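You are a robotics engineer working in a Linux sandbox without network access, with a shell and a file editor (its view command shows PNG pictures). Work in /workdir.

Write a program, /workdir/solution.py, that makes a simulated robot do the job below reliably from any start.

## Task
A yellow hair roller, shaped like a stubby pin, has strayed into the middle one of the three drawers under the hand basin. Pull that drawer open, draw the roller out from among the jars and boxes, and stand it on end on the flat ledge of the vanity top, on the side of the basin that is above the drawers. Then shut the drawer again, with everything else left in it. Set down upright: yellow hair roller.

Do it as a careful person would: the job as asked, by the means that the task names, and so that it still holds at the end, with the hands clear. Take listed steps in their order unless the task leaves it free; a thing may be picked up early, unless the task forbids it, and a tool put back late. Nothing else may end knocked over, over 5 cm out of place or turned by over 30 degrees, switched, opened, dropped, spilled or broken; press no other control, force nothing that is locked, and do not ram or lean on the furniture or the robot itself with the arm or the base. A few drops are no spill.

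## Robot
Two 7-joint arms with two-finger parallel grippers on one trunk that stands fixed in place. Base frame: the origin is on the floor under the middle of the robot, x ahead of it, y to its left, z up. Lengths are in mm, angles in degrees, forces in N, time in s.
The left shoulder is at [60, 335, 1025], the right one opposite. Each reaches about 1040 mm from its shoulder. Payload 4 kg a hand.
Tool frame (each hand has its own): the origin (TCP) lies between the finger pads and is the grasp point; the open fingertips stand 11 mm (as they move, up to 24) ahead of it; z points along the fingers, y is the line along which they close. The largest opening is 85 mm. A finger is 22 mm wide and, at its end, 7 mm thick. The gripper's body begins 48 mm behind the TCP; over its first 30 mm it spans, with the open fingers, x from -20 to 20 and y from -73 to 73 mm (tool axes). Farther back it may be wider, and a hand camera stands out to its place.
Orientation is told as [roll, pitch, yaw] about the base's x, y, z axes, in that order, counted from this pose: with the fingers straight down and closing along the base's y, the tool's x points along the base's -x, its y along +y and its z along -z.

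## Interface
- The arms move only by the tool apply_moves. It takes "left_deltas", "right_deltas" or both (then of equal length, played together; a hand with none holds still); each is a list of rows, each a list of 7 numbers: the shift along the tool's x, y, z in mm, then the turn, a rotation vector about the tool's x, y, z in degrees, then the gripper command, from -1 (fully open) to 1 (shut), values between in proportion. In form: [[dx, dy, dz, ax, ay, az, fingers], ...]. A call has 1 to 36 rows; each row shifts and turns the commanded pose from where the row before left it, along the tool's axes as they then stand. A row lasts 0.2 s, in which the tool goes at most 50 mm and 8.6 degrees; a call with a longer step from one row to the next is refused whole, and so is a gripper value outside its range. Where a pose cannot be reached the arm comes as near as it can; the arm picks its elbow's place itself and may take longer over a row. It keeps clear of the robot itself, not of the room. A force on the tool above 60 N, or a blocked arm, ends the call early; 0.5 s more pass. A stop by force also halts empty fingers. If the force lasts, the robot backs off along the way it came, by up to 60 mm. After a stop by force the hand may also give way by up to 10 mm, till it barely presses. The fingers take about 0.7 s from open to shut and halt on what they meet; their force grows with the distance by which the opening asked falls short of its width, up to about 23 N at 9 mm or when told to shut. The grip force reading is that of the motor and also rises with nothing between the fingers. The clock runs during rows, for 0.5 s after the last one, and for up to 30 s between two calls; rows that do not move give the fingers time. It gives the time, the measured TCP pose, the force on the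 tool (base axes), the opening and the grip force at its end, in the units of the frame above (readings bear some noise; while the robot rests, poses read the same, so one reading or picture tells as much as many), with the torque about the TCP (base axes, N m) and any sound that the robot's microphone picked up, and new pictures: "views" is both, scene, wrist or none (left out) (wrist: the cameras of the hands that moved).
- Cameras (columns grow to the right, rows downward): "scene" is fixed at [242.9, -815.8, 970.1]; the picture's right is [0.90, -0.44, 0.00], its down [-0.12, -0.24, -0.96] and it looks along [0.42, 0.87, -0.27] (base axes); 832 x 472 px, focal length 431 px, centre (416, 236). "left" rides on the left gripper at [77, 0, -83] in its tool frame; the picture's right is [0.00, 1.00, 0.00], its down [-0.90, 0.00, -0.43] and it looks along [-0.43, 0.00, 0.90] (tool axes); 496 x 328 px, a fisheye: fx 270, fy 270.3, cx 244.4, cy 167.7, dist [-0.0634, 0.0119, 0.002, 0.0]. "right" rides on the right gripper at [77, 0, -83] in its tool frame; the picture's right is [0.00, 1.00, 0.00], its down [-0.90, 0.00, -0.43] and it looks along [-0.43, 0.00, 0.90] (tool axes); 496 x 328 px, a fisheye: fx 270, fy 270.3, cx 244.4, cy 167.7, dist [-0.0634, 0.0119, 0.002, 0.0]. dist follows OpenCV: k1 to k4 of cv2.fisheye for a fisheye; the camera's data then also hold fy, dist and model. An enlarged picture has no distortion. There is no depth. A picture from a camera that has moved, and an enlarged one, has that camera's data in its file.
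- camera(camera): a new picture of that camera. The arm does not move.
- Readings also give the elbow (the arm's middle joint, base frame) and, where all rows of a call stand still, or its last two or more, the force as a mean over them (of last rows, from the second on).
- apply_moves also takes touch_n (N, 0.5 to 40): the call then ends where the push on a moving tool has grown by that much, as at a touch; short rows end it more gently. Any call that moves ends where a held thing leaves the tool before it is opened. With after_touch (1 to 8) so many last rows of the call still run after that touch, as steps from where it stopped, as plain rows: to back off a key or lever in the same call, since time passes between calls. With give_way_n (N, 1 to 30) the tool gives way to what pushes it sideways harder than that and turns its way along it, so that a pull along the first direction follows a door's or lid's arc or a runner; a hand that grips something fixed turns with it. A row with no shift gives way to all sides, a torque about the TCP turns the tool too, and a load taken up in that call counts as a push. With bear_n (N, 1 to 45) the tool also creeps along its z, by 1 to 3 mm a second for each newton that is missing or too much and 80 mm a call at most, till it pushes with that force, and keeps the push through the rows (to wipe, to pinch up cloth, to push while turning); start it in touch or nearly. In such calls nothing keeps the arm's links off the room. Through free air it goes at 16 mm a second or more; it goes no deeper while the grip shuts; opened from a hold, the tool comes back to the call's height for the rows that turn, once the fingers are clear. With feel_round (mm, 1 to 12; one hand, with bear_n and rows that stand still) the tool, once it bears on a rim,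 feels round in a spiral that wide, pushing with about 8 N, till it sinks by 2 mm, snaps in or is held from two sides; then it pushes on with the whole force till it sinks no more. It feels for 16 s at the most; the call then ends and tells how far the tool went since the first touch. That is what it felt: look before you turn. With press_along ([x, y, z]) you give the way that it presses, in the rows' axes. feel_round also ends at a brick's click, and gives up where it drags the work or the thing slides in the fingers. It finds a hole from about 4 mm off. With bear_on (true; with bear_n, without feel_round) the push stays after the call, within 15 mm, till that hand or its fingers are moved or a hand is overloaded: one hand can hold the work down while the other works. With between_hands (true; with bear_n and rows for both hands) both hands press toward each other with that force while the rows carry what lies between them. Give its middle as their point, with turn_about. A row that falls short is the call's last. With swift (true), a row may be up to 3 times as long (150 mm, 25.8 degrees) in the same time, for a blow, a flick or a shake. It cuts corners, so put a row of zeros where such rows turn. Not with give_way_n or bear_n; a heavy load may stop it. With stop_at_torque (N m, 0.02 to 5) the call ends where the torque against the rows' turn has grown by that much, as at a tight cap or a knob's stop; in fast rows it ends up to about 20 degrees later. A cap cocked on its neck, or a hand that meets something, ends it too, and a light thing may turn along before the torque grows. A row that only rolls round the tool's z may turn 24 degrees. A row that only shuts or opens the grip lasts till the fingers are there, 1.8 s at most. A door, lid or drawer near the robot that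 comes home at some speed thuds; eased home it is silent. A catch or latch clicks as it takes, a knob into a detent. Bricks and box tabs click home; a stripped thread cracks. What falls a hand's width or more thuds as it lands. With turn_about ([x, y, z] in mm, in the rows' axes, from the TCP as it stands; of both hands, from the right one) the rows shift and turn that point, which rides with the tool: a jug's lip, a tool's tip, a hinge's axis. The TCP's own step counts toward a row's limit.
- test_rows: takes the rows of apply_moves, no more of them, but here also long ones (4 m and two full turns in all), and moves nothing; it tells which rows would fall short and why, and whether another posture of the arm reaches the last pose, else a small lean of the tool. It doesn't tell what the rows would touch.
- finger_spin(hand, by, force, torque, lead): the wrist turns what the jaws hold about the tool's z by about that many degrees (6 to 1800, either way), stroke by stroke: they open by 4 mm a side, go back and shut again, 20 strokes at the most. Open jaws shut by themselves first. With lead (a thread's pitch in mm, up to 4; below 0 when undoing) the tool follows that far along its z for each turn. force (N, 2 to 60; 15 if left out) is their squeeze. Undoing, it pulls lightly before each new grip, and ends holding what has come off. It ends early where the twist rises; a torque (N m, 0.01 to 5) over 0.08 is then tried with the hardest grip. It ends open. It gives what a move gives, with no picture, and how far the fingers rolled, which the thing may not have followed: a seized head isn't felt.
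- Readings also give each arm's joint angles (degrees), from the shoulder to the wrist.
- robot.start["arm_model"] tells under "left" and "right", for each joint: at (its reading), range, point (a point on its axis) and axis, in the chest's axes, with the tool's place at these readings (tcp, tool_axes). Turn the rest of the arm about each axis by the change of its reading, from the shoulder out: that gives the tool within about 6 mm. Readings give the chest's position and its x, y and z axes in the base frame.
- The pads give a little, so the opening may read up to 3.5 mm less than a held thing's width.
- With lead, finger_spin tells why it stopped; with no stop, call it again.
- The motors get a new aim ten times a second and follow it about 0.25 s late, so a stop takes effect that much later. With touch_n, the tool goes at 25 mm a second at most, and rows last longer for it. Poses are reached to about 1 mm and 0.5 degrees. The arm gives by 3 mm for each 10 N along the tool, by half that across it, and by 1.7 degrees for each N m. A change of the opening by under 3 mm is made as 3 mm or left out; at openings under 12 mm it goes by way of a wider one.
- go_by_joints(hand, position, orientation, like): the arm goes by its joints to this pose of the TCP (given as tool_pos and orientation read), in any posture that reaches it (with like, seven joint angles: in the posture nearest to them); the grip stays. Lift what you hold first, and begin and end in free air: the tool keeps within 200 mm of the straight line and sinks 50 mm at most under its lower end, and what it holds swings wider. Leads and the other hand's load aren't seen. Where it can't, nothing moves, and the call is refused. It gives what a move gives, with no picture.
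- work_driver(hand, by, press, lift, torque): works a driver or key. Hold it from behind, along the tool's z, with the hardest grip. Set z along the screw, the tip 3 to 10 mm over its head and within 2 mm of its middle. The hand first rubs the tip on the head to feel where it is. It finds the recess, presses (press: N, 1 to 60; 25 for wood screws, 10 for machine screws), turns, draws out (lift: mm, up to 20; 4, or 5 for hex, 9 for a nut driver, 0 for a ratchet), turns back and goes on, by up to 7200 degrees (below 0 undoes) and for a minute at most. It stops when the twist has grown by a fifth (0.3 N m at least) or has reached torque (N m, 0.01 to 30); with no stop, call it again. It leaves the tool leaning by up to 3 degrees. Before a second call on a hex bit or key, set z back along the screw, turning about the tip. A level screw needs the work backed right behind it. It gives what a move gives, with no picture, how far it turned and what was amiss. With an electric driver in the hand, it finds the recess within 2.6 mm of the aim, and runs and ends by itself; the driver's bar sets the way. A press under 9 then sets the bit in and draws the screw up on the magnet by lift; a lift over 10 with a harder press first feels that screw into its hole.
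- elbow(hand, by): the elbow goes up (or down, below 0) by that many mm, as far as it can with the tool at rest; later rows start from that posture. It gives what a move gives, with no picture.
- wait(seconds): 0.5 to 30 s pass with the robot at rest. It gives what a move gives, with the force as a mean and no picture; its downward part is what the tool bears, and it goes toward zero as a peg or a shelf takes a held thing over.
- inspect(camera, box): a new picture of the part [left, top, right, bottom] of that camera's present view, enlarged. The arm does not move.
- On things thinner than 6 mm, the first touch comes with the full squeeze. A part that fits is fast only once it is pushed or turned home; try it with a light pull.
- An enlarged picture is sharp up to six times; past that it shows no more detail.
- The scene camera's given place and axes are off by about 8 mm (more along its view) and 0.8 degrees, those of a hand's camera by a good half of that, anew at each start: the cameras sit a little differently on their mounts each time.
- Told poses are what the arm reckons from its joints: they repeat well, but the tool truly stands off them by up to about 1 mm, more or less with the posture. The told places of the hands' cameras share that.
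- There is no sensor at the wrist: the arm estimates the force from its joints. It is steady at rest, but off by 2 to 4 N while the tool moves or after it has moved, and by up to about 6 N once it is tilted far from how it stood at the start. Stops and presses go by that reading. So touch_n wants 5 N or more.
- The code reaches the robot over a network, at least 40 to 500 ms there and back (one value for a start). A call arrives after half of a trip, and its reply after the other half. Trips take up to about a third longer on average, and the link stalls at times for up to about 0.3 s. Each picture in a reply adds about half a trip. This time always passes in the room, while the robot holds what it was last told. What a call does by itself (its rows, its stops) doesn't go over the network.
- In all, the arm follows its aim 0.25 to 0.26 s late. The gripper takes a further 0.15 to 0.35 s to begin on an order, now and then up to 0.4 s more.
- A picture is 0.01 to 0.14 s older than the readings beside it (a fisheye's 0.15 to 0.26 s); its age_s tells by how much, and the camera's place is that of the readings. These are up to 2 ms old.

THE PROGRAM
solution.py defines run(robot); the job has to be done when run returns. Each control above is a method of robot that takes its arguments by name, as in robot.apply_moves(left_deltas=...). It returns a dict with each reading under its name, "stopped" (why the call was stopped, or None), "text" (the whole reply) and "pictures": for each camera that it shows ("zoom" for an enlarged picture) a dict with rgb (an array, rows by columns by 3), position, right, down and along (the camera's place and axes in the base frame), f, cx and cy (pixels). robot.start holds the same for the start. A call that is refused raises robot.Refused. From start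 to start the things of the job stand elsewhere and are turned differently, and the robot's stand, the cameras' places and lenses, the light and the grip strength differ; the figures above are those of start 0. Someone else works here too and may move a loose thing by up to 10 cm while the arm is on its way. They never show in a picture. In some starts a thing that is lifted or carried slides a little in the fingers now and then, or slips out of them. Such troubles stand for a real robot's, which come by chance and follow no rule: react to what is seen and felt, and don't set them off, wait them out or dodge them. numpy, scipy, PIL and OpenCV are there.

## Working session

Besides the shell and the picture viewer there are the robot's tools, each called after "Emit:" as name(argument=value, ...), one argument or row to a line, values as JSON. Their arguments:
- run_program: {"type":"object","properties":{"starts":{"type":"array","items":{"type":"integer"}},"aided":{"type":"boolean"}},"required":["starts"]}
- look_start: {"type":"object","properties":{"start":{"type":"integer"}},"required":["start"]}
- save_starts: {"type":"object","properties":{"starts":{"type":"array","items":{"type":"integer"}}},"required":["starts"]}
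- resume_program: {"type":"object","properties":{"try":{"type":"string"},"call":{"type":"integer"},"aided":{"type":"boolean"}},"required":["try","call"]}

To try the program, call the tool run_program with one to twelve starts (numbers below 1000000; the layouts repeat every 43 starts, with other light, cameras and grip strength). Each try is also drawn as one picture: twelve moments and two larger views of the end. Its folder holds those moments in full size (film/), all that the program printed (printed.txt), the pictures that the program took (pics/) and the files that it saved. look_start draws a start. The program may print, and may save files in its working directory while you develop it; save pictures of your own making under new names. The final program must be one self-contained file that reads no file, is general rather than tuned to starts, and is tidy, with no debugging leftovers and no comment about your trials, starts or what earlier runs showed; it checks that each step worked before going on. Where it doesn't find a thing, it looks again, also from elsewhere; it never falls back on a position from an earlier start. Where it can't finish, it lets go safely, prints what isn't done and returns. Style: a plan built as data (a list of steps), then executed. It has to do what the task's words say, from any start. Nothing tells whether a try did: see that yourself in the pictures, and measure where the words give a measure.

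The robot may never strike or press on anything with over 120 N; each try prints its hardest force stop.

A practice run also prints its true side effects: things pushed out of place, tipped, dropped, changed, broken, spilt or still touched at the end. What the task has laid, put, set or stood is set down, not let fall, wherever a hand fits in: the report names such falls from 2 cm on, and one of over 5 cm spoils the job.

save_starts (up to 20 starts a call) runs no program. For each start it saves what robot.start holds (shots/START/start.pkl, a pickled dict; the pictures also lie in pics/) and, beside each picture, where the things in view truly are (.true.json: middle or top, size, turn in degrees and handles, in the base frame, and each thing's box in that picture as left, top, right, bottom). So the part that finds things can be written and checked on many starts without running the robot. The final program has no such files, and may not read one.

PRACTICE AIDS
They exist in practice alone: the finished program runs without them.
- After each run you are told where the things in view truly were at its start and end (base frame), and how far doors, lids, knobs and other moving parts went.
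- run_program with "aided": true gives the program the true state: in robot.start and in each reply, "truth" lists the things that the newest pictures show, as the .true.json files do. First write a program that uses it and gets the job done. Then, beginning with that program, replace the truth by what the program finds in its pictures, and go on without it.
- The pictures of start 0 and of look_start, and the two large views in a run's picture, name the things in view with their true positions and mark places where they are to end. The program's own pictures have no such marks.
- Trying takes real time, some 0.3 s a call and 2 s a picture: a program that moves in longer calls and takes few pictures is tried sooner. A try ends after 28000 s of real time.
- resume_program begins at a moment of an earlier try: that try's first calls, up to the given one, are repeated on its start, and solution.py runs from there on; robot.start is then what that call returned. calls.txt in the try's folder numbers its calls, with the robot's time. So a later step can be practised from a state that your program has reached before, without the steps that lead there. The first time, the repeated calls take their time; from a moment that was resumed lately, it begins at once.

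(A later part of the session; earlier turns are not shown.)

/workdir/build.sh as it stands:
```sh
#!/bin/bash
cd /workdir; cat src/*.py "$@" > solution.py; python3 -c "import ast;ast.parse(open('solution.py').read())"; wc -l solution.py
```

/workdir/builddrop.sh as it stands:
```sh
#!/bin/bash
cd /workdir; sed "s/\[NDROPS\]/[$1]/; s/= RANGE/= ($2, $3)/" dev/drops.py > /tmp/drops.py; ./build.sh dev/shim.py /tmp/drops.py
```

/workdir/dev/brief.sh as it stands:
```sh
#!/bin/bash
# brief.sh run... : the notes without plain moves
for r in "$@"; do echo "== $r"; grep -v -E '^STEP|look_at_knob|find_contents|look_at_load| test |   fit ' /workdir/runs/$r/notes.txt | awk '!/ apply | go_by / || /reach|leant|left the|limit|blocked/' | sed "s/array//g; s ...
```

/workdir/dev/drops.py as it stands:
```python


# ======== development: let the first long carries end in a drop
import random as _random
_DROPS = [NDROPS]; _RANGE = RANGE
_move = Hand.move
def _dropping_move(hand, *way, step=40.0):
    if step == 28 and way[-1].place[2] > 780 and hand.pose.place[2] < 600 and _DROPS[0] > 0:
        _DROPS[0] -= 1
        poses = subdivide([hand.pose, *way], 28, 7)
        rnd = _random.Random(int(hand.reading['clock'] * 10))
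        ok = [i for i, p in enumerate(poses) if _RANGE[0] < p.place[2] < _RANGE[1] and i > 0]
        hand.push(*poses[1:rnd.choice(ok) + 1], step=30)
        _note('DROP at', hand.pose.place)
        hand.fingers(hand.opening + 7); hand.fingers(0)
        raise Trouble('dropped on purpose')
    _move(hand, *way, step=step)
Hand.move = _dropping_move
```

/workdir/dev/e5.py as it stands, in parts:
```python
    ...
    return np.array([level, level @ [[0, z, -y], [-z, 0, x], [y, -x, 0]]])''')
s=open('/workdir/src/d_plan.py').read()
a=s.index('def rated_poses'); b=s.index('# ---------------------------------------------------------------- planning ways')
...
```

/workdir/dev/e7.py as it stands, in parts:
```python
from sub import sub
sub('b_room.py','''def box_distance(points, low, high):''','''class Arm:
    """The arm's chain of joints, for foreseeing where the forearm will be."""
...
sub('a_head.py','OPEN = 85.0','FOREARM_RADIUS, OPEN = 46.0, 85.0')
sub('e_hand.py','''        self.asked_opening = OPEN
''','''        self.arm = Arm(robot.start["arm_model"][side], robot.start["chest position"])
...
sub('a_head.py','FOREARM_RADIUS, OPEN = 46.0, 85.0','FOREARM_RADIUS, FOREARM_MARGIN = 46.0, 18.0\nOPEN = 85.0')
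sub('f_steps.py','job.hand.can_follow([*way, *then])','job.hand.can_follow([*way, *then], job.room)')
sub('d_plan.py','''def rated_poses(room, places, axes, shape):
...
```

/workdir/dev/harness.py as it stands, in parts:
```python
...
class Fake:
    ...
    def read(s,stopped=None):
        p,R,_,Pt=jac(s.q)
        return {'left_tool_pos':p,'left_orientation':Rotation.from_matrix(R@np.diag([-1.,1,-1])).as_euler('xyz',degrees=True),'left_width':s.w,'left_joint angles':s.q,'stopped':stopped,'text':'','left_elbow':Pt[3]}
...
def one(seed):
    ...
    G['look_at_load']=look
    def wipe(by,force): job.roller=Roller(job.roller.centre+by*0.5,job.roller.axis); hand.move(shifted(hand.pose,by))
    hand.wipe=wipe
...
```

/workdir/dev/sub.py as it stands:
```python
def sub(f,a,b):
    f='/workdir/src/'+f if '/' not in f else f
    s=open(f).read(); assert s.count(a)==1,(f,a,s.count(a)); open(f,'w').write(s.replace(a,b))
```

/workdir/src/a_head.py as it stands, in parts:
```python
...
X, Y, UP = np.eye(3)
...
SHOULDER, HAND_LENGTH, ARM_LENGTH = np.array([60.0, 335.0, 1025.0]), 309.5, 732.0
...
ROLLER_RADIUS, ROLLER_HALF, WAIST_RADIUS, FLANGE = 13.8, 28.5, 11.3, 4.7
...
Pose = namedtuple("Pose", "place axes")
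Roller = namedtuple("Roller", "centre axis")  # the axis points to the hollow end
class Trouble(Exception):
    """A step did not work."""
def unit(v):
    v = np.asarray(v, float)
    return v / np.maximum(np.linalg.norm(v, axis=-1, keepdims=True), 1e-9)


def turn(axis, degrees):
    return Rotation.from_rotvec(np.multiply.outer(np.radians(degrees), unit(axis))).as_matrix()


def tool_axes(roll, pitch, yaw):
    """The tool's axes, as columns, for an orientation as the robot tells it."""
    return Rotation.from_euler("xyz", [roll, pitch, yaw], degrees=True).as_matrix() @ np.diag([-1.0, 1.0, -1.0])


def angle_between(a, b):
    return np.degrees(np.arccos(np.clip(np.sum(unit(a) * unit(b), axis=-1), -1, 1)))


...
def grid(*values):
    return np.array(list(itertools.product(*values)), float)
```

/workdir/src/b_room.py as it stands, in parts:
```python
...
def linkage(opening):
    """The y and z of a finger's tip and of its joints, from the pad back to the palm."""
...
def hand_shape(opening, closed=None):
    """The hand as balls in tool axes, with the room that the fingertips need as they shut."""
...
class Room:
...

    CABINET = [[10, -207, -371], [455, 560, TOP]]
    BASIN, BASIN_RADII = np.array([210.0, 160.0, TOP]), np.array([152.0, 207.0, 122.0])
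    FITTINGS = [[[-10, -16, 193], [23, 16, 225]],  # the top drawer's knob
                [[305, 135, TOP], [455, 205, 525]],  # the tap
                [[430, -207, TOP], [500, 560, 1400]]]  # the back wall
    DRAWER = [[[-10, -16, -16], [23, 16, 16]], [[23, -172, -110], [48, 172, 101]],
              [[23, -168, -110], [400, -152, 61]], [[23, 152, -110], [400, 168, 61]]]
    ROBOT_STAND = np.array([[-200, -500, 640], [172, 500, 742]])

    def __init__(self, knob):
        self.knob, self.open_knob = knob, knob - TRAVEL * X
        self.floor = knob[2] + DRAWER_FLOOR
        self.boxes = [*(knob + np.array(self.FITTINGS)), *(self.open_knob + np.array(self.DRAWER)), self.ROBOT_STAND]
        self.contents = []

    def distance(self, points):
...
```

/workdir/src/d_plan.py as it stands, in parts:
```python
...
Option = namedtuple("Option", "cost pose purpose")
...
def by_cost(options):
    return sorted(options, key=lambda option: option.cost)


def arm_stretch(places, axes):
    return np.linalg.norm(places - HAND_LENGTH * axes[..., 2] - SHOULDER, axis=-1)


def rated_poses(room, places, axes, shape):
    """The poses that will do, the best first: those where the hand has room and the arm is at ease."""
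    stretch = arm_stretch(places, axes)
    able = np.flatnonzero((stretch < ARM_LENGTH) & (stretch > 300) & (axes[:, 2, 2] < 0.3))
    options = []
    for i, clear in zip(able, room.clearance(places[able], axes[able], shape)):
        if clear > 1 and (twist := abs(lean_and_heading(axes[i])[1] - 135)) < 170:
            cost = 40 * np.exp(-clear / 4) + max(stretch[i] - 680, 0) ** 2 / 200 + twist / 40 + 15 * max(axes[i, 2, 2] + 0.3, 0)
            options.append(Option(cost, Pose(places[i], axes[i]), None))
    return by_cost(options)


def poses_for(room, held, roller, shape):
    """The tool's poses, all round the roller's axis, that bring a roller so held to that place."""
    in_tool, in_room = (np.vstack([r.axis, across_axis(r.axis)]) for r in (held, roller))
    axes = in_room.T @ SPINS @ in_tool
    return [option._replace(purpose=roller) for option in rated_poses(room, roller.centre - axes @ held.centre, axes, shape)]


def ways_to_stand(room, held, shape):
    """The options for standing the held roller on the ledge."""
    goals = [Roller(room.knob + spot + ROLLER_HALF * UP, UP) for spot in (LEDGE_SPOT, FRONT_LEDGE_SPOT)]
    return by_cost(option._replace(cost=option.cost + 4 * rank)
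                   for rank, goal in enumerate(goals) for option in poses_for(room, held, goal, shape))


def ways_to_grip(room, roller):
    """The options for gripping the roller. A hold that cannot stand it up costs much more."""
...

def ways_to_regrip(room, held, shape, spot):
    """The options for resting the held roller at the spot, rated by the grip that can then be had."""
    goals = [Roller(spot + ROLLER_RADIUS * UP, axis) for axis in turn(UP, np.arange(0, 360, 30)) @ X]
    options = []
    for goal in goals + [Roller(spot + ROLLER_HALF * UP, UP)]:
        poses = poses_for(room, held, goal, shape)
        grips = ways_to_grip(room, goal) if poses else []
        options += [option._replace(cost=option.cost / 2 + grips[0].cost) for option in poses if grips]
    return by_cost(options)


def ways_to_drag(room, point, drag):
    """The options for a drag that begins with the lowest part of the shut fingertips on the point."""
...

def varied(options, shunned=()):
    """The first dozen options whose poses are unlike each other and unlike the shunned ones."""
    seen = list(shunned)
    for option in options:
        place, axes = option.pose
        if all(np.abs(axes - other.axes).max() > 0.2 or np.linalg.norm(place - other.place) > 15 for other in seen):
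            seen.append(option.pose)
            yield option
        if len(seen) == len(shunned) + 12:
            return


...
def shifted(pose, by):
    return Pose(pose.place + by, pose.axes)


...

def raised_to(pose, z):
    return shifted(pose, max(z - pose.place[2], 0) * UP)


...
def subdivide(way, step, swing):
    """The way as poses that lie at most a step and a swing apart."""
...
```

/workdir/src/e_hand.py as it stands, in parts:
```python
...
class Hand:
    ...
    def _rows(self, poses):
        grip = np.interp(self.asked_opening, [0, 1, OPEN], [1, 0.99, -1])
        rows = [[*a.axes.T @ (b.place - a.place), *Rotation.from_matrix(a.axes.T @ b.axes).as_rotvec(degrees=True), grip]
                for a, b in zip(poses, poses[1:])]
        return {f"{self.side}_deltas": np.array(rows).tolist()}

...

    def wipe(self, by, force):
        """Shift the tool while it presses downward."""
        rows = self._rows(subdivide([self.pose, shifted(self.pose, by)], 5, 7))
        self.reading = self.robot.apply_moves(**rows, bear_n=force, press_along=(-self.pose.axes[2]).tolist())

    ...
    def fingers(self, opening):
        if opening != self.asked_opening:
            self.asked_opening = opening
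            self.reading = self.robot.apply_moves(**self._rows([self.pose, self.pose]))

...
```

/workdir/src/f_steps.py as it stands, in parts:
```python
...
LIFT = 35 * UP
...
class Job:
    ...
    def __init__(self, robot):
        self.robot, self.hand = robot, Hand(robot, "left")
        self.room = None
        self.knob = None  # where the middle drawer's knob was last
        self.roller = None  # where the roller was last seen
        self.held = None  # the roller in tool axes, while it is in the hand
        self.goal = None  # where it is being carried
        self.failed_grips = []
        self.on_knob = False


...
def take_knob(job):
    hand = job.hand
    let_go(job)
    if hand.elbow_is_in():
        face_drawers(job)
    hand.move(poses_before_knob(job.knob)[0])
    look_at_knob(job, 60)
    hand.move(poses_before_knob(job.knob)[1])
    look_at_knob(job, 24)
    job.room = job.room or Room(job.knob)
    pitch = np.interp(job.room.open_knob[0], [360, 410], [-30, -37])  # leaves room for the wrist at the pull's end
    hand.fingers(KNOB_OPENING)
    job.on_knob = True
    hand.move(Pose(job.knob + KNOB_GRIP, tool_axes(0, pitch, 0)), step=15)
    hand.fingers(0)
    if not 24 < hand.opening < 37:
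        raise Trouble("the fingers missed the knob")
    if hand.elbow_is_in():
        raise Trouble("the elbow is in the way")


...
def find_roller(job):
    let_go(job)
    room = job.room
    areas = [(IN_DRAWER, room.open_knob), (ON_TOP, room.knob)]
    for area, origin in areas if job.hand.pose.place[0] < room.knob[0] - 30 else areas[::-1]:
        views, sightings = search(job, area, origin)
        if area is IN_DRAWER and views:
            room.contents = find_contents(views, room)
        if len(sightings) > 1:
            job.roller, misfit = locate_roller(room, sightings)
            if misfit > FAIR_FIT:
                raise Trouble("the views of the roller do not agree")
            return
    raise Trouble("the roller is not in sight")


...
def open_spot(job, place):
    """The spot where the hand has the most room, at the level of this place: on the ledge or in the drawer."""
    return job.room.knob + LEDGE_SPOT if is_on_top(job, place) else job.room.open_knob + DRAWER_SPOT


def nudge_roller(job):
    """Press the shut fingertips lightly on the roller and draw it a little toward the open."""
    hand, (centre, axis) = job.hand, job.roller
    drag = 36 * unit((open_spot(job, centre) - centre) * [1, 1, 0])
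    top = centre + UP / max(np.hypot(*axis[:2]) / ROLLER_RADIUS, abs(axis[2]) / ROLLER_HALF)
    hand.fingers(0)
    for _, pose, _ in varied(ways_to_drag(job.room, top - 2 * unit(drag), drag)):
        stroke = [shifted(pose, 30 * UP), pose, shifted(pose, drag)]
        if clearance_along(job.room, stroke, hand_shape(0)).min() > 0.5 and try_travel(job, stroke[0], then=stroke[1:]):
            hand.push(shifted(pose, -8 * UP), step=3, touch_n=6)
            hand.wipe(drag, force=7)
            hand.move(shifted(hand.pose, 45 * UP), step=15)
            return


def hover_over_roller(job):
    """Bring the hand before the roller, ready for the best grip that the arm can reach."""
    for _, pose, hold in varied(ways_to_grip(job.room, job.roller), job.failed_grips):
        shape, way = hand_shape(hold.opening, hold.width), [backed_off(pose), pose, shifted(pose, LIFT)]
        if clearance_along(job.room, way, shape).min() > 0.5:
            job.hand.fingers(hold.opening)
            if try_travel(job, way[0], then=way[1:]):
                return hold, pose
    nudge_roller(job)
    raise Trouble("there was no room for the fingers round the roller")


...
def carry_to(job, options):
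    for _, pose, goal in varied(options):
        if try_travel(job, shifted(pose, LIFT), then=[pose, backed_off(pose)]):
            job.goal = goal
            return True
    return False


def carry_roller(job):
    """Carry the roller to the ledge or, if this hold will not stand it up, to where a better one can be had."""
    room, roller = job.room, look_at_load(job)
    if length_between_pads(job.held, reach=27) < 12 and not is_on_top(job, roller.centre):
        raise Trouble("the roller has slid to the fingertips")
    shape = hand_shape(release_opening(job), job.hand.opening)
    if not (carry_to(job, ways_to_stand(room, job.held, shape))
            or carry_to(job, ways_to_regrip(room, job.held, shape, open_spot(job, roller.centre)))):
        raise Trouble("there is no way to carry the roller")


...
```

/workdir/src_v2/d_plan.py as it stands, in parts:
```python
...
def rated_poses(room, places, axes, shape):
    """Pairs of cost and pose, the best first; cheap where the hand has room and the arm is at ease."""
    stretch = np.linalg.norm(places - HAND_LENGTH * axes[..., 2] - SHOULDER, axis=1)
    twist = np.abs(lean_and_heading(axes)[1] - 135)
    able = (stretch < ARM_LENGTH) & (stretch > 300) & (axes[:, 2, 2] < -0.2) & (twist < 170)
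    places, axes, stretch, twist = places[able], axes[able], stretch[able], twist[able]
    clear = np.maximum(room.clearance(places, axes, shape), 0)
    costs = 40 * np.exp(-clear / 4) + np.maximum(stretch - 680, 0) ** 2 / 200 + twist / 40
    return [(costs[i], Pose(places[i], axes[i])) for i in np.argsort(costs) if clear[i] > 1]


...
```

```bash
cd /workdir/dev && cat > e8.py <<'E'
from sub import sub
sub('b_room.py','[172, 500, 742]','[185, 500, 757]')
s=open('/workdir/src/d_plan.py').read()
a=s.index('def ways_to_regrip'); b=s.index('def varied')
s=s[:a]+'''def ways_to_regrip(room, held, shape, spot, tried):
    """The options for resting the held roller at the spot in a way not yet tried, rated by the grip then to be had."""
    goals = [Roller(spot + ROLLER_RADIUS * UP, axis) for axis in turn(UP, np.arange(0, 360, 30)) @ X]
    options = []
    for goal in goals + [Roller(spot + ROLLER_HALF * UP, UP)]:
        poses = poses_for(room, held, goal, shape)
        if poses and all(angle_between(goal.axis, other.axis) > 10 for other in tried):
            for grip in ways_to_grip(room, goal)[:1]:
                options += [option._replace(cost=option.cost / 2 + grip.cost) for option in poses]
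    return by_cost(options)


def ways_to_press(room, points):
    """The options for setting the lowest part of the shut fingertips on one of the points, the earlier the better."""
    leans = np.arange(-42, 43, 7)
    axes = np.array([tool_axes(roll, pitch, 0) @ turn(UP, twist)
                     for roll, pitch, twist in grid(leans, leans, range(0, 360, 30))])
    lowest = np.einsum("nij,nj->ni", axes, linkage(0)[0, 1] * UP - unit(axes[:, 2] * [11, 7, 0]) * [11, 7, 0])
    for point in points:
        options = rated_poses(room, point - lowest, axes, hand_shape(0))
        yield from varied(by_cost(Option(cost + 0.4 * angle_between(pose.axes[:, 2], -UP), pose, None)
                                  for cost, pose, _ in options))


'''+s[b:]
s=s.replace('''def raised_to(pose, z):''','''def swung(pose, by):
    """The pose with the fingers moved by so much, and the wrist as little as may be."""
    pivot = np.cross(pose.axes[:, 2], by) / HAND_LENGTH
    return Pose(pose.place + by, Rotation.from_rotvec(pivot).as_matrix() @ pose.axes)


def raised_to(pose, z):''')
s=s.replace('''def arm_stretch(places, axes):
    return np.linalg.norm(places - HAND_LENGTH * axes[..., 2] - SHOULDER, axis=-1)


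''','').replace('stretch = arm_stretch(places, axes)','stretch = np.linalg.norm(places - HAND_LENGTH * axes[..., 2] - SHOULDER, axis=1)')
open('/workdir/src/d_plan.py','w').write(s)
sub('f_steps.py','''    hand.fingers(0)
    for _, pose, _ in varied(ways_to_drag(job.room, top - 2 * unit(drag), drag)):
        stroke = [shifted(pose, 30 * UP), pose, shifted(pose, drag)]
''','''    aside = 18 * np.sign(axis @ drag) * axis * (abs(axis[2]) < 0.5)
    hand.fingers(0)
    for _, pose, _ in ways_to_press(job.room, [top - 2 * unit(drag), top + aside]):
        stroke = [shifted(pose, 30 * UP), pose, swung(pose, drag)]
''')
sub('f_steps.py','hand.wipe(drag, force=7)','hand.wipe(swung(hand.pose, drag), force=7)')
sub('e_hand.py','''    def wipe(self, by, force):
        """Shift the tool while it presses downward."""
        rows = self._rows(subdivide([self.pose, shifted(self.pose, by)], 5, 7))''','''    def wipe(self, goal, force):
        """Move the tool while it presses downward."""
        rows = self._rows(subdivide([self.pose, goal], 5, 7))''')
sub('f_steps.py','''    if not (carry_to(job, ways_to_stand(room, job.held, shape))
            or carry_to(job, ways_to_regrip(room, job.held, shape, open_spot(job, roller.centre)))):
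        raise Trouble("there is no way to carry the roller")
''','''    if carry_to(job, ways_to_stand(room, job.held, shape)):
        return
    if carry_to(job, ways_to_regrip(room, job.held, shape, open_spot(job, roller.centre), job.rests[-3:])):
        job.rests.append(job.goal)
        return
    job.failed_grips.append(shifted(job.hand.pose, -LIFT))
    raise Trouble("there is no way to carry the roller")
''')
sub('f_steps.py','''        self.failed_grips = []
''','''        self.failed_grips = []  # poses of the tool
        self.rests = []  # how the roller has been put down for a new grip
''')
E
python3 e8.py; sed -i 's/def wipe(by,force): job.roller=Roller(job.roller.centre+by\*0.5,job.roller.axis); hand.move(shifted(hand.pose,by))/def wipe(g,force): job.roller=Roller(job.roller.centre+(g.place-hand.pose.place)*0.5,job.roller.axis); hand.move(g)/' harness.py
OMP_NUM_THREADS=1 timeout 570 python3 -W ignore harness.py "[4,65]+list(range(70,170))" > /tmp/h1.txt; grep -c OK /tmp/h1.txt; grep -v -E "^[0-9]+ \([0-9, ]+\) \[[^]]*\] yaw [-0-9]+ +(nudge )?(g[0-9e]+>st\([^)]*\) )?g[0-9]+>UP\([^)]*\) OK" /tmp/h1.txt | cut -c1-230; wc -l /tmp/h1.txt
```

```text
102
4 (648, 7) [ 110 -100] yaw -8  nudge g90e>st(lean 14 head 270) g90e>st(lean 22 head 60) g75>UP(lean 74 head 15) OK | clear 29  tests 19 cpu 15
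65 (748, 57) [ 89 -99] yaw 134  nudge nudge g75>UP(lean 74 head 7) OK | clear 76  tests 13 cpu 5
82 (698, 7) [  96 -107] yaw -21  nudge g90e>st(lean 29 head 90) g90e>st(lean 22 head 120) g89>UP(lean 89 head 0) OK | clear 70  tests 19 cpu 10
92 (648, 57) [  79 -135] yaw -51  nudge nudge g89>UP(lean 89 head 7) OK | clear 39  tests 13 cpu 5
100 (748, 57) [ 87 -93] yaw 103  nudge nudge g68>UP(lean 68 head 135) OK | clear 75  tests 13 cpu 5
114 (748, 57) [ 101 -127] yaw 156  nudge nudge nudge g75>UP(lean 74 head 7) OK | clear 80  tests 17 cpu 6
124 (698, 7) [126 -79] yaw -11  g90e>st(lean 22 head 270) g90e>st(lean 22 head 120) g89>UP(lean 90 head 165) OK | clear 80  tests 15 cpu 9
127 (648, 57) [  67 -122] yaw 107  nudge nudge g89>UP(lean 90 head 150) OK | clear 44  tests 13 cpu 6
131 (698, 7) [136 -93] yaw -168  g90e>st(lean 30 head 90) g90e>st(lean 22 head 120) g89>UP(lean 89 head 0) OK | clear 73  tests 15 cpu 8
141 (648, 57) [ 88 -64] yaw 0  nudge nudge g89>UP(lean 90 head 180) OK | clear 41  tests 13 cpu 5
143 (698, 57) [ 89 -65] yaw -177  nudge nudge g89>UP(lean 89 head 0) OK | clear 30  tests 13 cpu 5
145 (698, 7) [  75 -118] yaw -46  nudge nudge nudge g105>st(lean 16 head 150) g105>UP(lean 104 head 180) OK | clear 52  tests 23 cpu 7
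152 (698, 7) [  96 -118] yaw 17  nudge nudge g89>UP(lean 90 head 150) OK | clear 68  tests 13 cpu 4
102 /tmp/h1.txt
```

```bash
cd /workdir && rm -rf src_v3 && cp -r src src_v3 && ./builddrop.sh 4 440 800
```

```text
1203 solution.py
```

Emit:
run_program(
  starts=[0,1,2,3],
  aided=true,
)

```text
start 0: the program ran to its end; ended at 659 s after 383 calls; force stops 0; side effects: yellow hair roller was dropped, not set down; picture: runs/022_start0/film.png
truly, at the start (base frame, mm): vanity second drawer middle [813.0, 7.0, 344.0], slid to 0.0 (shut 0.0, open 288.0); vanity top top [881.0, -123.0, 780.0], turned -90.0 degrees
truly, at the end (base frame, mm): vanity second drawer middle [813.0, 7.0, 344.0], slid to 0.0 (shut 0.0, open 288.0); yellow hair roller middle [755.0, -122.0, 808.0], turned -128.0 degrees; vanity top top [881.0, -123.0, 780.0], turned -90.0 degrees; vanity top drawer middle [802.0, 7.0, 541.0], slid to 0.0 (shut 0.0, open 288.0); vanity door middle [682.0, 359.0, 372.0], turned to 0.0 degrees (shut 0.0, open 92.0)
truly, parts that move: vanity second drawer slides from 0 (shut) to 288 (open) mm: 0 at the start, 0 to 288 on the way, 0 at the end; vanity top drawer slides from 0 (shut) to 288 (open) mm: 0 at the start, 0 to 0 on the way, 0 at the end; vanity door turns from 0 (shut) to 92 (open) degrees: 0 at the start, 0 to 0 on the way, 0 at the end; vanity lowest drawer slides from 0 (shut) to 288 (open) mm: 0 at the start, 0 to 0 on the way, 0 at the end; basin mixer lever turns from 0 (shut) to 26 (open) degrees: -0 at the start, -0 to -0 on the way, -0 at the end
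Could not carry it to the ledge: dropped on purpose.
Could not grasp the roller: there was no room for the fingers round the roller.
Could not carry it to the ledge: dropped on purpose.
Could not carry it to the ledge: the roller sits askew in the fingers.
Could not carry it to the ledge: dropped on purpose.
Could not check that it stands: the roller does not stand on the ledge yet.
Could not check that it stands: the roller does not stand on the ledge yet.
Could not check that it stands: the roller does not stand on the ledge yet.
Could not carry it to the ledge: dropped on purpose.
Could not carry it to the ledge: the roller sits askew in the fingers.
The roller stands on the ledge and the drawer is shut.

start 1: the program crashed; ended at 698 s after 450 calls; force stops 0; side effects: yellow hair roller tipped; vanity drawer2 is still touched; yellow hair roller was dropped, not set down; yellow hair roller was let fall 44 cm into its place; picture: runs/022_start1/film.png
truly, at the start (base frame, mm): vanity second drawer middle [913.0, 57.0, 344.0], slid to 0.0 (shut 0.0, open 288.0); vanity top top [981.0, -73.0, 780.0], turned -90.0 degrees
truly, at the end (base frame, mm): vanity second drawer middle [625.0, 57.0, 344.0], slid to 288.0 (shut 0.0, open 288.0); yellow hair roller middle [599.0, -41.0, 303.0], turned 30.0 degrees; vanity top top [981.0, -73.0, 780.0], turned -90.0 degrees; cotton buds middle [624.0, 56.0, 310.0], turned -87.0 degrees; cotton buds middle [551.0, 58.0, 310.0], turned -90.0 degrees; cotton buds middle [696.0, 55.0, 310.0], turned -88.0 degrees; lid middle [556.0, 159.0, 354.0], turned -54.0 degrees; lid middle [640.0, 161.0, 354.0], turned -53.0 degrees; cold cream middle [556.0, 159.0, 324.0], turned -54.0 degrees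; cold cream middle [640.0, 161.0, 324.0], turned -53.0 degrees; sticking plasters middle [802.0, -40.0, 340.0], turned -90.0 degrees; sticking plasters middle [802.0, 60.0, 340.0], turned -90.0 degrees; sticking plasters middle [802.0, 160.0, 340.0], turned -90.0 degrees; vanity top drawer middle [902.0, 57.0, 541.0], slid to 0.0 (shut 0.0, open 288.0); vanity lowest drawer middle [913.0, 57.0, 135.0], slid to 0.0 (shut 0.0, open 288.0); yellow hair roller middle [897.0, 32.0, 108.0], turned -90.0 degrees
truly, parts that move: vanity second drawer slides from 0 (shut) to 288 (open) mm: 0 at the start, 0 to 288 on the way, 288 at the end; vanity top drawer slides from 0 (shut) to 288 (open) mm: 0 at the start, 0 to 0 on the way, 0 at the end; vanity door turns from 0 (shut) to 92 (open) degrees: 0 at the start, 0 to 0 on the way, 0 at the end; vanity lowest drawer slides from 0 (shut) to 288 (open) mm: 0 at the start, 0 to 0 on the way, 0 at the end
Could not carry it to the ledge: there is no way to carry the roller.
Could not carry it to the ledge: dropped on purpose.
Could not grasp the roller: there was no room for the fingers round the roller.
Could not grasp the roller: there was no room for the fingers round the roller.
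Could not grasp the roller: there was no room for the fingers round the roller.
Could not grasp the roller: there was no room for the fingers round the roller.
Could not carry it to the ledge: dropped on purpose.
Could not check that it stands: the roller does not stand on the ledge yet.
Could not carry it to the ledge: dropped on purpose.
Could not check that it stands: the roller does not stand on the ledge yet.
Could not carry it to the ledge: dropped on purpose.
Could not carry it to the ledge: the roller sits askew in the fingers.
Could not check that it stands: the roller does not stand on the ledge yet.
Could not carry it to the ledge: stopped in row 7 (left hand): the held thing left the tool; the commanded pose is now the measured one.
Could not set it down: the hand did not get to its goal.
Traceback (most recent call last):
  File "solution.py", line 1184, in run
    def run(robot): _run(_Spy(robot))
                    ~~~~^^^^^^^^^^^^^
  File "solution.py", line 1126, in run
    if attempt(step.name, step.action, job):
       ~~~~~~~^^^^^^^^^^^^^^^^^^^^^^^^^^^^^
  File "solution.py", line 1182, in attempt
    _note('STEP', name); return _attempt(name, act, job)
                                ~~~~~~~~^^^^^^^^^^^^^^^^
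  File "solution.py", line 1114, in attempt
    action(job)
    ~~~~~~^^^^^
  File "solution.py", line 1180, in act
    try: action(job)
         ~~~~~~^^^^^
  File "solution.py", line 1025, in carry_roller
    room, roller = job.room, look_at_load(job)
                             ~~~~~~~~~~~~^^^^^
  File "solution.py", line 1163, in g
    t = _time.process_time(); r = f(*a, **k); _note('  ', name, show(r, *a), 'cpu %.1f' % (_time.process_time() - t)); return r
                                  ~^^^^^^^^^
  File "solution.py", line 1002, in look_at_load
    sighting = sight_near(job, place + axes @ job.held.centre)
                                              ^^^^^^^^^^^^^^^
AttributeError: 'NoneType' object has no attribute 'centre'

start 2: the program ran to its end; ended at 682 s after 496 calls; force stops 0; side effects: yellow hair roller was dropped, not set down; picture: runs/022_start2/film.png
truly, at the start (base frame, mm): vanity second drawer middle [813.0, 57.0, 344.0], slid to 0.0 (shut 0.0, open 288.0); vanity top top [881.0, -73.0, 780.0], turned -90.0 degrees
truly, at the end (base frame, mm): vanity second drawer middle [813.0, 57.0, 344.0], slid to 0.0 (shut 0.0, open 288.0); yellow hair roller middle [750.0, -69.0, 808.0], turned -111.0 degrees; vanity top top [881.0, -73.0, 780.0], turned -90.0 degrees; vanity top drawer middle [802.0, 57.0, 541.0], slid to 0.0 (shut 0.0, open 288.0); vanity door middle [682.0, 409.0, 372.0], turned to 0.0 degrees (shut 0.0, open 92.0)
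truly, parts that move: vanity second drawer slides from 0 (shut) to 288 (open) mm: 0 at the start, 0 to 288 on the way, 0 at the end; vanity top drawer slides from 0 (shut) to 288 (open) mm: 0 at the start, 0 to 0 on the way, 0 at the end; vanity door turns from 0 (shut) to 92 (open) degrees: 0 at the start, 0 to 0 on the way, 0 at the end; vanity lowest drawer slides from 0 (shut) to 288 (open) mm: 0 at the start, 0 to 0 on the way, 0 at the end; basin mixer lever turns from 0 (shut) to 26 (open) degrees: -0 at the start, -0 to -0 on the way, -0 at the end
Could not carry it to the ledge: dropped on purpose.
Could not carry it to the ledge: dropped on purpose.
Could not check that it stands: the roller does not stand on the ledge yet.
Could not carry it to the ledge: dropped on purpose.
Could not set it down: the roller has turned in the fingers.
Could not carry it to the ledge: dropped on purpose.
Could not carry it to the ledge: stopped in row 13 (left hand): the held thing left the tool; the commanded pose is now the measured one.
Could not grasp the roller: stopped in row 3 (left hand): the held thing left the tool; the commanded pose is now the measured one.
Could not carry it to the ledge: the roller sits askew in the fingers.
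Could not carry it to the ledge: the roller sits askew in the fingers.
Could not carry it to the ledge: the roller sits askew in the fingers.
Could not carry it to the ledge: the roller sits askew in the fingers.
Could not carry it to the ledge: the roller sits askew in the fingers.
Could not check that it stands: there is no way back to the drawers.
Could not grasp the roller: the roller is not where it was.
The roller stands on the ledge and the drawer is shut.

start 3: the program ran to its end; ended at 345 s after 234 calls; force stops 0; side effects: yellow hair roller was dropped, not set down; picture: runs/022_start3/film.png
truly, at the start (base frame, mm): vanity second drawer middle [813.0, 7.0, 344.0], slid to 0.0 (shut 0.0, open 288.0); vanity top top [881.0, -123.0, 780.0], turned -90.0 degrees
truly, at the end (base frame, mm): vanity second drawer middle [813.0, 7.0, 344.0], slid to 0.0 (shut 0.0, open 288.0); yellow hair roller middle [719.0, -118.0, 808.0], turned -166.0 degrees; vanity top top [881.0, -123.0, 780.0], turned -90.0 degrees; vanity top drawer middle [802.0, 7.0, 541.0], slid to 0.0 (shut 0.0, open 288.0); rose soap middle [864.0, 107.0, 510.0], turned -89.0 degrees; vanity door middle [682.0, 359.0, 372.0], turned to 0.0 degrees (shut 0.0, open 92.0)
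truly, parts that move: vanity second drawer slides from 0 (shut) to 288 (open) mm: 0 at the start, 0 to 288 on the way, 0 at the end; vanity top drawer slides from 0 (shut) to 288 (open) mm: 0 at the start, 0 to 0 on the way, 0 at the end; vanity door turns from 0 (shut) to 92 (open) degrees: 0 at the start, 0 to 0 on the way, 0 at the end; vanity lowest drawer slides from 0 (shut) to 288 (open) mm: 0 at the start, 0 to 0 on the way, 0 at the end; basin mixer lever turns from 0 (shut) to 26 (open) degrees: -0 at the start, -0 to -0 on the way, -0 at the end
Could not carry it to the ledge: dropped on purpose.
Could not carry it to the ledge: dropped on purpose.
Could not carry it to the ledge: dropped on purpose.
Could not carry it to the ledge: the roller sits askew in the fingers.
Could not carry it to the ledge: dropped on purpose.
The roller stands on the ledge and the drawer is shut.
```

```bash
cd /workdir && W=175 dev/brief.sh 022_start1 | grep -v "locate_in_hand (misfit 0.[0-4]" | sed 's/hover_over_roller/hover/; s/locate_roller/loc/; s/: stopped in row/ row/'
```

```text
== 022_start1
 loc (c[599. -61.9 318.5] a[ 0 0 100], rel, [139, -118, -52], misfit 0.23, 3, TRUE, ([599, -64, 318] t 0 y 176)) 
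 hover (hold, c[-1.2 0. 13.6] a[ 60 0 -80], open 48 cost 1.6, clear, ([13.2])) 
 hover (hold, c[-12. 0. 27.] a[ 71 0 -71], open 48 cost 10.3, clear, ([12.1])) 
 carry_to (False, 0, False) 
 carry_to (False, 0, False) 
FAILED carry it to the ledge : there is no way to carry the roller
 loc (c[597.1 -61.8 318.5] a[ 0 0 100], rel, [137, -118, -52], misfit 0.24, 3, TRUE, ([597, -64, 318] t 0 y 175)) 
 hover (hold, c[-1.4 0. 13.4] a[ 71 0 -71], open 48 cost 1.6, clear, ([10.2])) 
 hover (hold, c[-1.2 0. 13.6] a[ 60 0 -80], open 48 cost 1.6, clear, ([10.7])) 
DROP at [596.3 -56.4 495.3]
FAILED carry it to the ledge : dropped on purpose
 loc (c[643.3 -62.4 303.8] a[100 -5 0], rel, [183, -119, -67], misfit 0.35, 3, TRUE, ([644, -66, 303] t 90 y 87)) 
 nudge_roller 
FAILED grasp the roller : there was no room for the fingers round the roller
 loc (c[626.4 -54.3 303.8] a[100 -5 0], rel, [166, -111, -67], misfit 0.35, 3, TRUE, ([627, -58, 303] t 90 y 87)) 
 nudge_roller 
FAILED grasp the roller : there was no room for the fingers round the roller
 loc (c[606.8 -50.7 303.8] a[-100 6 0], rel, [146, -107, -67], misfit 0.33, 3, TRUE, ([607, -54, 303] t 90 y 87)) 
 nudge_roller 
FAILED grasp the roller : there was no room for the fingers round the roller
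 loc (c[598.8 -43.5 303.8] a[-100 6 0], rel, [139, -100, -67], misfit 0.32, 3, TRUE, ([599, -47, 303] t 90 y 87)) 
 nudge_roller 
FAILED grasp the roller : there was no room for the fingers round the roller
 loc (c[612.5 -34.7 303.8] a[100 -5 0], rel, [152, -91, -67], misfit 0.32, 3, TRUE, ([613, -38, 303] t 90 y -93)) 
 hover (hold, c[-16.4 0. 14.6] a[97 0 26], open 36 cost 14.3, clear, ([2.2])) 
DROP at [599.9 -41.1 659.9]
FAILED carry it to the ledge : dropped on purpose
 loc (c[634. -26.4 303.8] a[97 24 0], rel, [174, -83, -67], misfit 0.32, 3, TRUE, ([634, -30, 303] t 90 y -75)) 
 hover (hold, c[ 0. 0. 19.] a[ 0 -100 0], open 77 cost 7.6, clear, ([4.3])) 
 carry_to (False, 0, False) 
 carry_to (True, 6, (c[600.3 -41.5 303.8] a[87 50 0], lean, ([-19., -11., 0.]), head 120)) 
 loc (c[600.4 -38.9 303.8] a[87 50 0], rel, [140, -95, -67], misfit 0.33, 3, TRUE, ([601, -42, 303] t 90 y -60)) 
FAILED check that it stands : the roller does not stand on the ledge yet
 hover (hold, c[ 6. 0. 19.] a[100 0 0], open 36 cost 11.1, clear, ([2.1])) 
 hover (hold, c[ 6. 0. 19.] a[100 0 0], open 36 cost 11.1, clear, ([4.2])) 
DROP at [600.2 -43.3 764.5]
FAILED carry it to the ledge : dropped on purpose
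 loc (c[620.4 -20.2 303.8] a[83 56 0], rel, [160, -77, -67], misfit 0.32, 3, TRUE, ([620, -23, 303] t 90 y 125)) 
 hover (hold, c[ 5.8 0. 20.6] a[97 0 26], open 36 cost 11.1, clear, ([5.6])) 
 carry_to (False, 0, False) 
 carry_to (True, 2, (c[600.3 -41.5 303.8] a[ 87 -50 0], lean, ([-13., -8., 0.]), head 151)) 
 loc (c[600.8 -38. 303.8] a[ 87 -49 0], rel, [141, -95, -67], misfit 0.31, 3, TRUE, ([601, -41, 303] t 90 y 61)) 
FAILED check that it stands : the roller does not stand on the ledge yet
 hover (hold, c[-16.4 0. 14.6] a[97 0 26], open 36 cost 14.3, clear, ([4.8])) 
DROP at [611.2 -42.6 520.8]
FAILED carry it to the ledge : dropped on purpose
 loc (c[597.3 -54.3 303.8] a[ 90 -44 0], rel, [137, -111, -67], misfit 0.33, 3, TRUE, ([597, -58, 303] t 90 y 64)) 
 hover (hold, c[-15.2 6.4 14.9] a[ 90 -37 24], open 50 cost 29.8, clear, ([1.8])) 
 locate_in_hand (misfit 0.59, c[604.5 -52.5 344.9] a[ 66 -68 33], TRUE, ([603, -53, 337] t 90 y 41)) 
FAILED carry it to the ledge : the roller sits askew in the fingers
 loc (c[603. -52.8 303.8] a[ 66 -75 0], rel, [143, -109, -67], misfit 0.32, 3, TRUE, ([602, -56, 303] t 90 y 41)) 
 hover (hold, c[-14.5 3.2 10.7] a[ 85 -19 49], open 44 cost 22.4, clear, ([4.9])) 
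 carry_to (False, 0, False) 
 carry_to (True, 4, (c[600.3 -41.5 303.8] a[ 0 -100 0], lean, ([-29., -7., 0.]), head 88)) 
 loc (c[603.8 -39. 303.8] a[ -1 -100 0], rel, [143, -95, -67], misfit 0.32, 3, TRUE, ([603, -41, 303] t 90 y -1)) 
FAILED check that it stands : the roller does not stand on the ledge yet
 hover (hold, c[16.4 0. 14.6] a[-97 0 26], open 48 cost 11.3, clear, ([8.9])) 
 hover (hold, c[16.4 0. 14.6] a[-97 0 26], open 48 cost 11.3, clear, ([8.9])) 
 412 apply 36 t 634.1 [601.1, -47.8, 521.4] [7.8, -14.9, -92.7] w 0 J [ 30 82 0 66 -28 20 -94] stopped in row 7 the held thing left the tool
FAILED carry it to the ledge  row 7 the held thing left the tool
 loc (c[620.8 -49.5 303.8] a[ -1 -100 0], rel, [161, -106, -67], misfit 0.33, 3, TRUE, ([619, -51, 303] t 90 y 0)) 
 hover (hold, c[ 9.7 0. 16.4] a[-97 0 26], open 48 cost 9.2, clear, ([8.9])) 
 hover (hold, c[-1.7 -0.4 18. ] a[85 19 49], open 56 cost 14.9, clear, ([13.1])) 
 carry_to (False, 0, False) 
 carry_to (True, 1, (c[600.3 -41.5 303.8] a[ 50 -87 0], lean, ([-26., -15., 0.]), head 120)) 
FAILED set it down : the hand did not get to its goal
FAILED carry it to the ledge : NoneType object has no attribute centre
```

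```bash
cd /workdir && grep -n -m1 -B22 "FAILED carry it to the ledge : there is no way" runs/022_start1/notes.txt | cut -c1-200 | sed "s/array//g; s/'//g"; echo; tail -12 runs/022_start1/notes.txt | cut -c1-220| sed "s/array//g; s/'//g"; echo; grep -B9 "nudge_roller" runs/022_start1/notes.txt | grep apply | head -12 | cut -c1-170
```

```text
22-    23 apply 7 t 40.8 [609.7, -3.0, 621.6] [0.0, 0.2, 0.3] F [-0.8, 0.2, -0.3] w 85.1 J [ 13  85 -51  55  60  63 121] 
23-    27 apply 4 t 43.5 [631.0, 126.7, 600.8] [-0.1, 0.1, -0.2] F [1.7, -1.4, 1.2] w 85.1 J [ -1  84 -50  66  64  57 126] 
24-    31 apply 17 t 49.0 [650.0, -4.0, 600.5] [-0.3, 24.7, 90.0] F [2.2, -0.9, -0.5] w 85.1 J [  0  88 -49  59  40  40  56] 
25-   find_contents [[62, 124, -40, 46], [131, 199, -43, 46], [206, 268, -46, 43], [62, 133, 59, 139], [146, 214, 59, 142]] cpu 0.0
26-   locate_roller (c[599.  -61.9 318.5] a[  0   0 100], rel, [139.0, -118.0, -52.0], misfit 0.23, 3, TRUE, ([599.0, -64.0, 318.0], tilt, 0, yaw, 176.0)) cpu 1.4
27-STEP grasp the roller
28-    34 apply 1 t 54.6 [650.3, -3.6, 600.7] [-0.3, 24.7, 89.8] F [1.5, -0.1, -0.7] w 48.4 J [  0  88 -49  59  40  40  56] 
29-    36 apply 6 t 57.7 [591.3, -13.9, 385.2] [-0.1, 37.0, 97.6] F [-0.7, -3.1, -0.5] w 48.4 J [ -4 117 -56  52  44  20  69] 
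30-   hover_over_roller (hold, c[-1.2  0.  13.6] a[ 60   0 -80], open 48 cost 1.6, clear, ([13.2])) cpu 1.8
31-   fit c[599.3 -64.5 318.5] a[  0   0 100] shift [ 0.3 -2.6  0. ] misfit 0.14 TRUE ([599.0, -64.0, 318.0], tilt, 0, yaw, 176.0)
32-    40 apply 2 t 61.8 [592.4, -4.6, 396.0] [0.2, 44.9, 97.7] F [1.4, -1.2, -0.6] w 48.4 J [-12 123 -66  51  44  24  82] 
33-   hover_over_roller (hold, c[-12.   0.  27.] a[ 71   0 -71], open 48 cost 10.3, clear, ([12.1])) cpu 1.7
34-   fit c[599.  -64.6 318.5] a[  0   0 100] shift [-0.3 -0.1  0. ] misfit 0.15 TRUE ([599.0, -64.0, 318.0], tilt, 0, yaw, 176.0)
35-    43 apply 1 t 64.0 [592.1, -15.1, 385.2] [-0.1, 45.1, 97.3] F [-0.4, -2.5, -0.4] w 48.4 J [-10 125 -68  48  43  25  84] 
36-    44 apply 14 t 67.6 [597.5, -54.8, 345.3] [0.0, 45.1, 97.3] F [-0.1, -1.4, 0.3] w 48.4 J [  3 126 -62  31  13  28 104] 
37-    45 apply 1 t 69.7 [597.1, -54.7, 345.0] [-0.1, 45.1, 97.4] F [0.1, -1.3, -0.4] w 27.2 J [  3 126 -62  31  13  28 104] 
38-    46 apply 3 t 71.0 [597.5, -54.1, 379.9] [0.4, 44.9, 97.7] F [0.7, -0.2, -1.4] w 27.2 J [  0 121 -57  42  14  23  98] 
39-STEP carry it to the ledge
40-   locate_in_hand (misfit 0.17, c[598.8 -65.  353.9] a[  0   0 100], TRUE, ([598.0, -64.0, 353.0], tilt, 0, yaw, 175.0)) cpu 0.0
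41-   look_at_load (c[598.8 -65.  353.9] a[   0    0 -100], held, c[-10.6  -0.   26.2] a[-71   0  71], TRUE, ([598.0, -64.0, 353.0], tilt, 0, yaw, 175.0)) cpu 0.1
42-   carry_to (False, 0, False) cpu 0.0
43-   carry_to (False, 0, False) cpu 0.0
44:FAILED carry it to the ledge : there is no way to carry the roller

    444 apply 5 t 688.0 [596.5, -35.0, 356.9] [-0.3, 30.1, 119.7] F [1.6, -3.0, 1.8] w 25.9 J [ 15 108 -25  56  32  -3  26] 
   carry_to (True, 1, (c[600.3 -41.5 303.8] a[ 50 -87   0], lean, ([-26., -15.,   0.]), head 120)) cpu 0.0
STEP set it down
   locate_in_hand (misfit 0.36, c[600.4 -41.6 339.7] a[ 50 -87   2], TRUE, ([600.0, -41.0, 340.0], tilt, 90, yaw, 29.0)) cpu 0.0
   look_at_load (c[600.4 -41.6 339.7] a[ 50 -87   2], held, c[-2.  -0.  18.8] a[87  0 49], TRUE, ([600.0, -41.0, 340.0], tilt, 90, yaw, 29.0)) cpu 0.1
    447 apply 16 t 692.7 [595.8, -35.7, 319.7] [-0.3, 30.1, 119.7] F [0.1, -1.6, -0.2] w 25.9 J [ 14 114 -30  47  35   1  28] stopped in row 15 (left hand): the force on the tool changed by as much as was asked; the comm
    448 apply 1 t 694.3 [595.9, -34.9, 319.8] [-0.3, 30.1, 119.7] F [-0.1, -1.6, 0.6] w 52.0 J [ 14 114 -30  47  35   1  28] 
    449 apply 5 t 696.1 [587.3, -5.6, 384.4] [-0.3, 30.1, 120.6] F [10.7, -3.6, -0.6] w 50.8 J [ 13 102 -20  66  29  -9  25] 
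    450 apply 2 t 697.3 [586.6, -5.4, 385.3] [-0.1, 30.2, 120.4] F [16.6, -8.0, 0.8] w 50.4 J [ 12 102 -20  66  30  -9  25] 
FAILED set it down : the hand did not get to its goal
STEP carry it to the ledge
FAILED carry it to the ledge : NoneType object has no attribute centre

    98 apply 1 t 142.9 [650.2, -3.0, 600.1] [-0.1, 24.7, 90.1] F [0.4, 0.6, -1.5] w 0.0 J [  7  82 -28  59   7  36  74] 
    100 apply 7 t 145.8 [643.3, -63.0, 374.2] [-9.5, 28.2, 113.3] F [0.5, 0.1, -0.3] w 0.0 J [ 24 106 -15  47  -3   1  51] 
    101 apply 13 t 149.2 [642.7, -62.9, 343.0] [-9.4, 28.1, 113.8] F [1.9, -0.7, 0.8] w 0.0 J [ 25 111 -16  40  -2   3  50] stopped in row 13 (left hand): the force on th
    102 apply 8 t 151.7 [612.3, -47.2, 338.9] [-5.4, 23.5, 114.4] F [1.9, -1.2, 5.3] w 0.0 J [ 25 108 -14  44  -3   7  49] 
    103 apply 3 t 153.8 [610.1, -47.2, 381.1] [-5.2, 23.3, 114.4] F [0.3, -0.9, 0.6] w 0.0 J [ 24 102 -13  54  -3   4  48] 
    104 apply 1 t 154.8 [612.7, -46.5, 384.3] [-5.2, 23.3, 114.4] F [0.5, -2.3, -0.3] w 0.0 J [ 24 101 -13  54  -3   5  48] 
    118 apply 1 t 176.1 [650.2, -3.4, 601.5] [-0.1, 25.3, 89.6] F [0.4, -0.6, -2.5] w 0.0 J [  8  81 -27  59   2  36  78] 
    120 apply 6 t 178.6 [627.4, -54.3, 374.3] [-2.4, 24.8, 117.0] F [0.6, -0.8, 0.0] w 0.0 J [ 23 105 -16  46  -7  10  53] 
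    121 apply 13 t 182.1 [628.3, -54.7, 342.6] [-2.4, 24.8, 116.9] F [-0.6, -1.5, -0.6] w 0.0 J [ 24 110 -16  38  -6  12  53] stopped in row 13 (left hand): the force on 
    122 apply 8 t 184.5 [598.0, -39.0, 338.4] [1.3, 20.7, 116.8] F [1.6, -1.9, 3.3] w 0.0 J [ 23 109 -15  41  -6  16  53] 
    123 apply 3 t 185.9 [595.2, -38.1, 380.0] [1.6, 20.2, 116.9] F [-2.1, -0.9, -0.9] w 0.0 J [ 22 102 -14  51  -6  14  51] 
    124 apply 1 t 186.9 [598.9, -40.5, 383.7] [1.2, 20.7, 116.7] F [0.2, -0.3, -0.4] w 0.0 J [ 22 102 -14  51  -6  14  51] 
```

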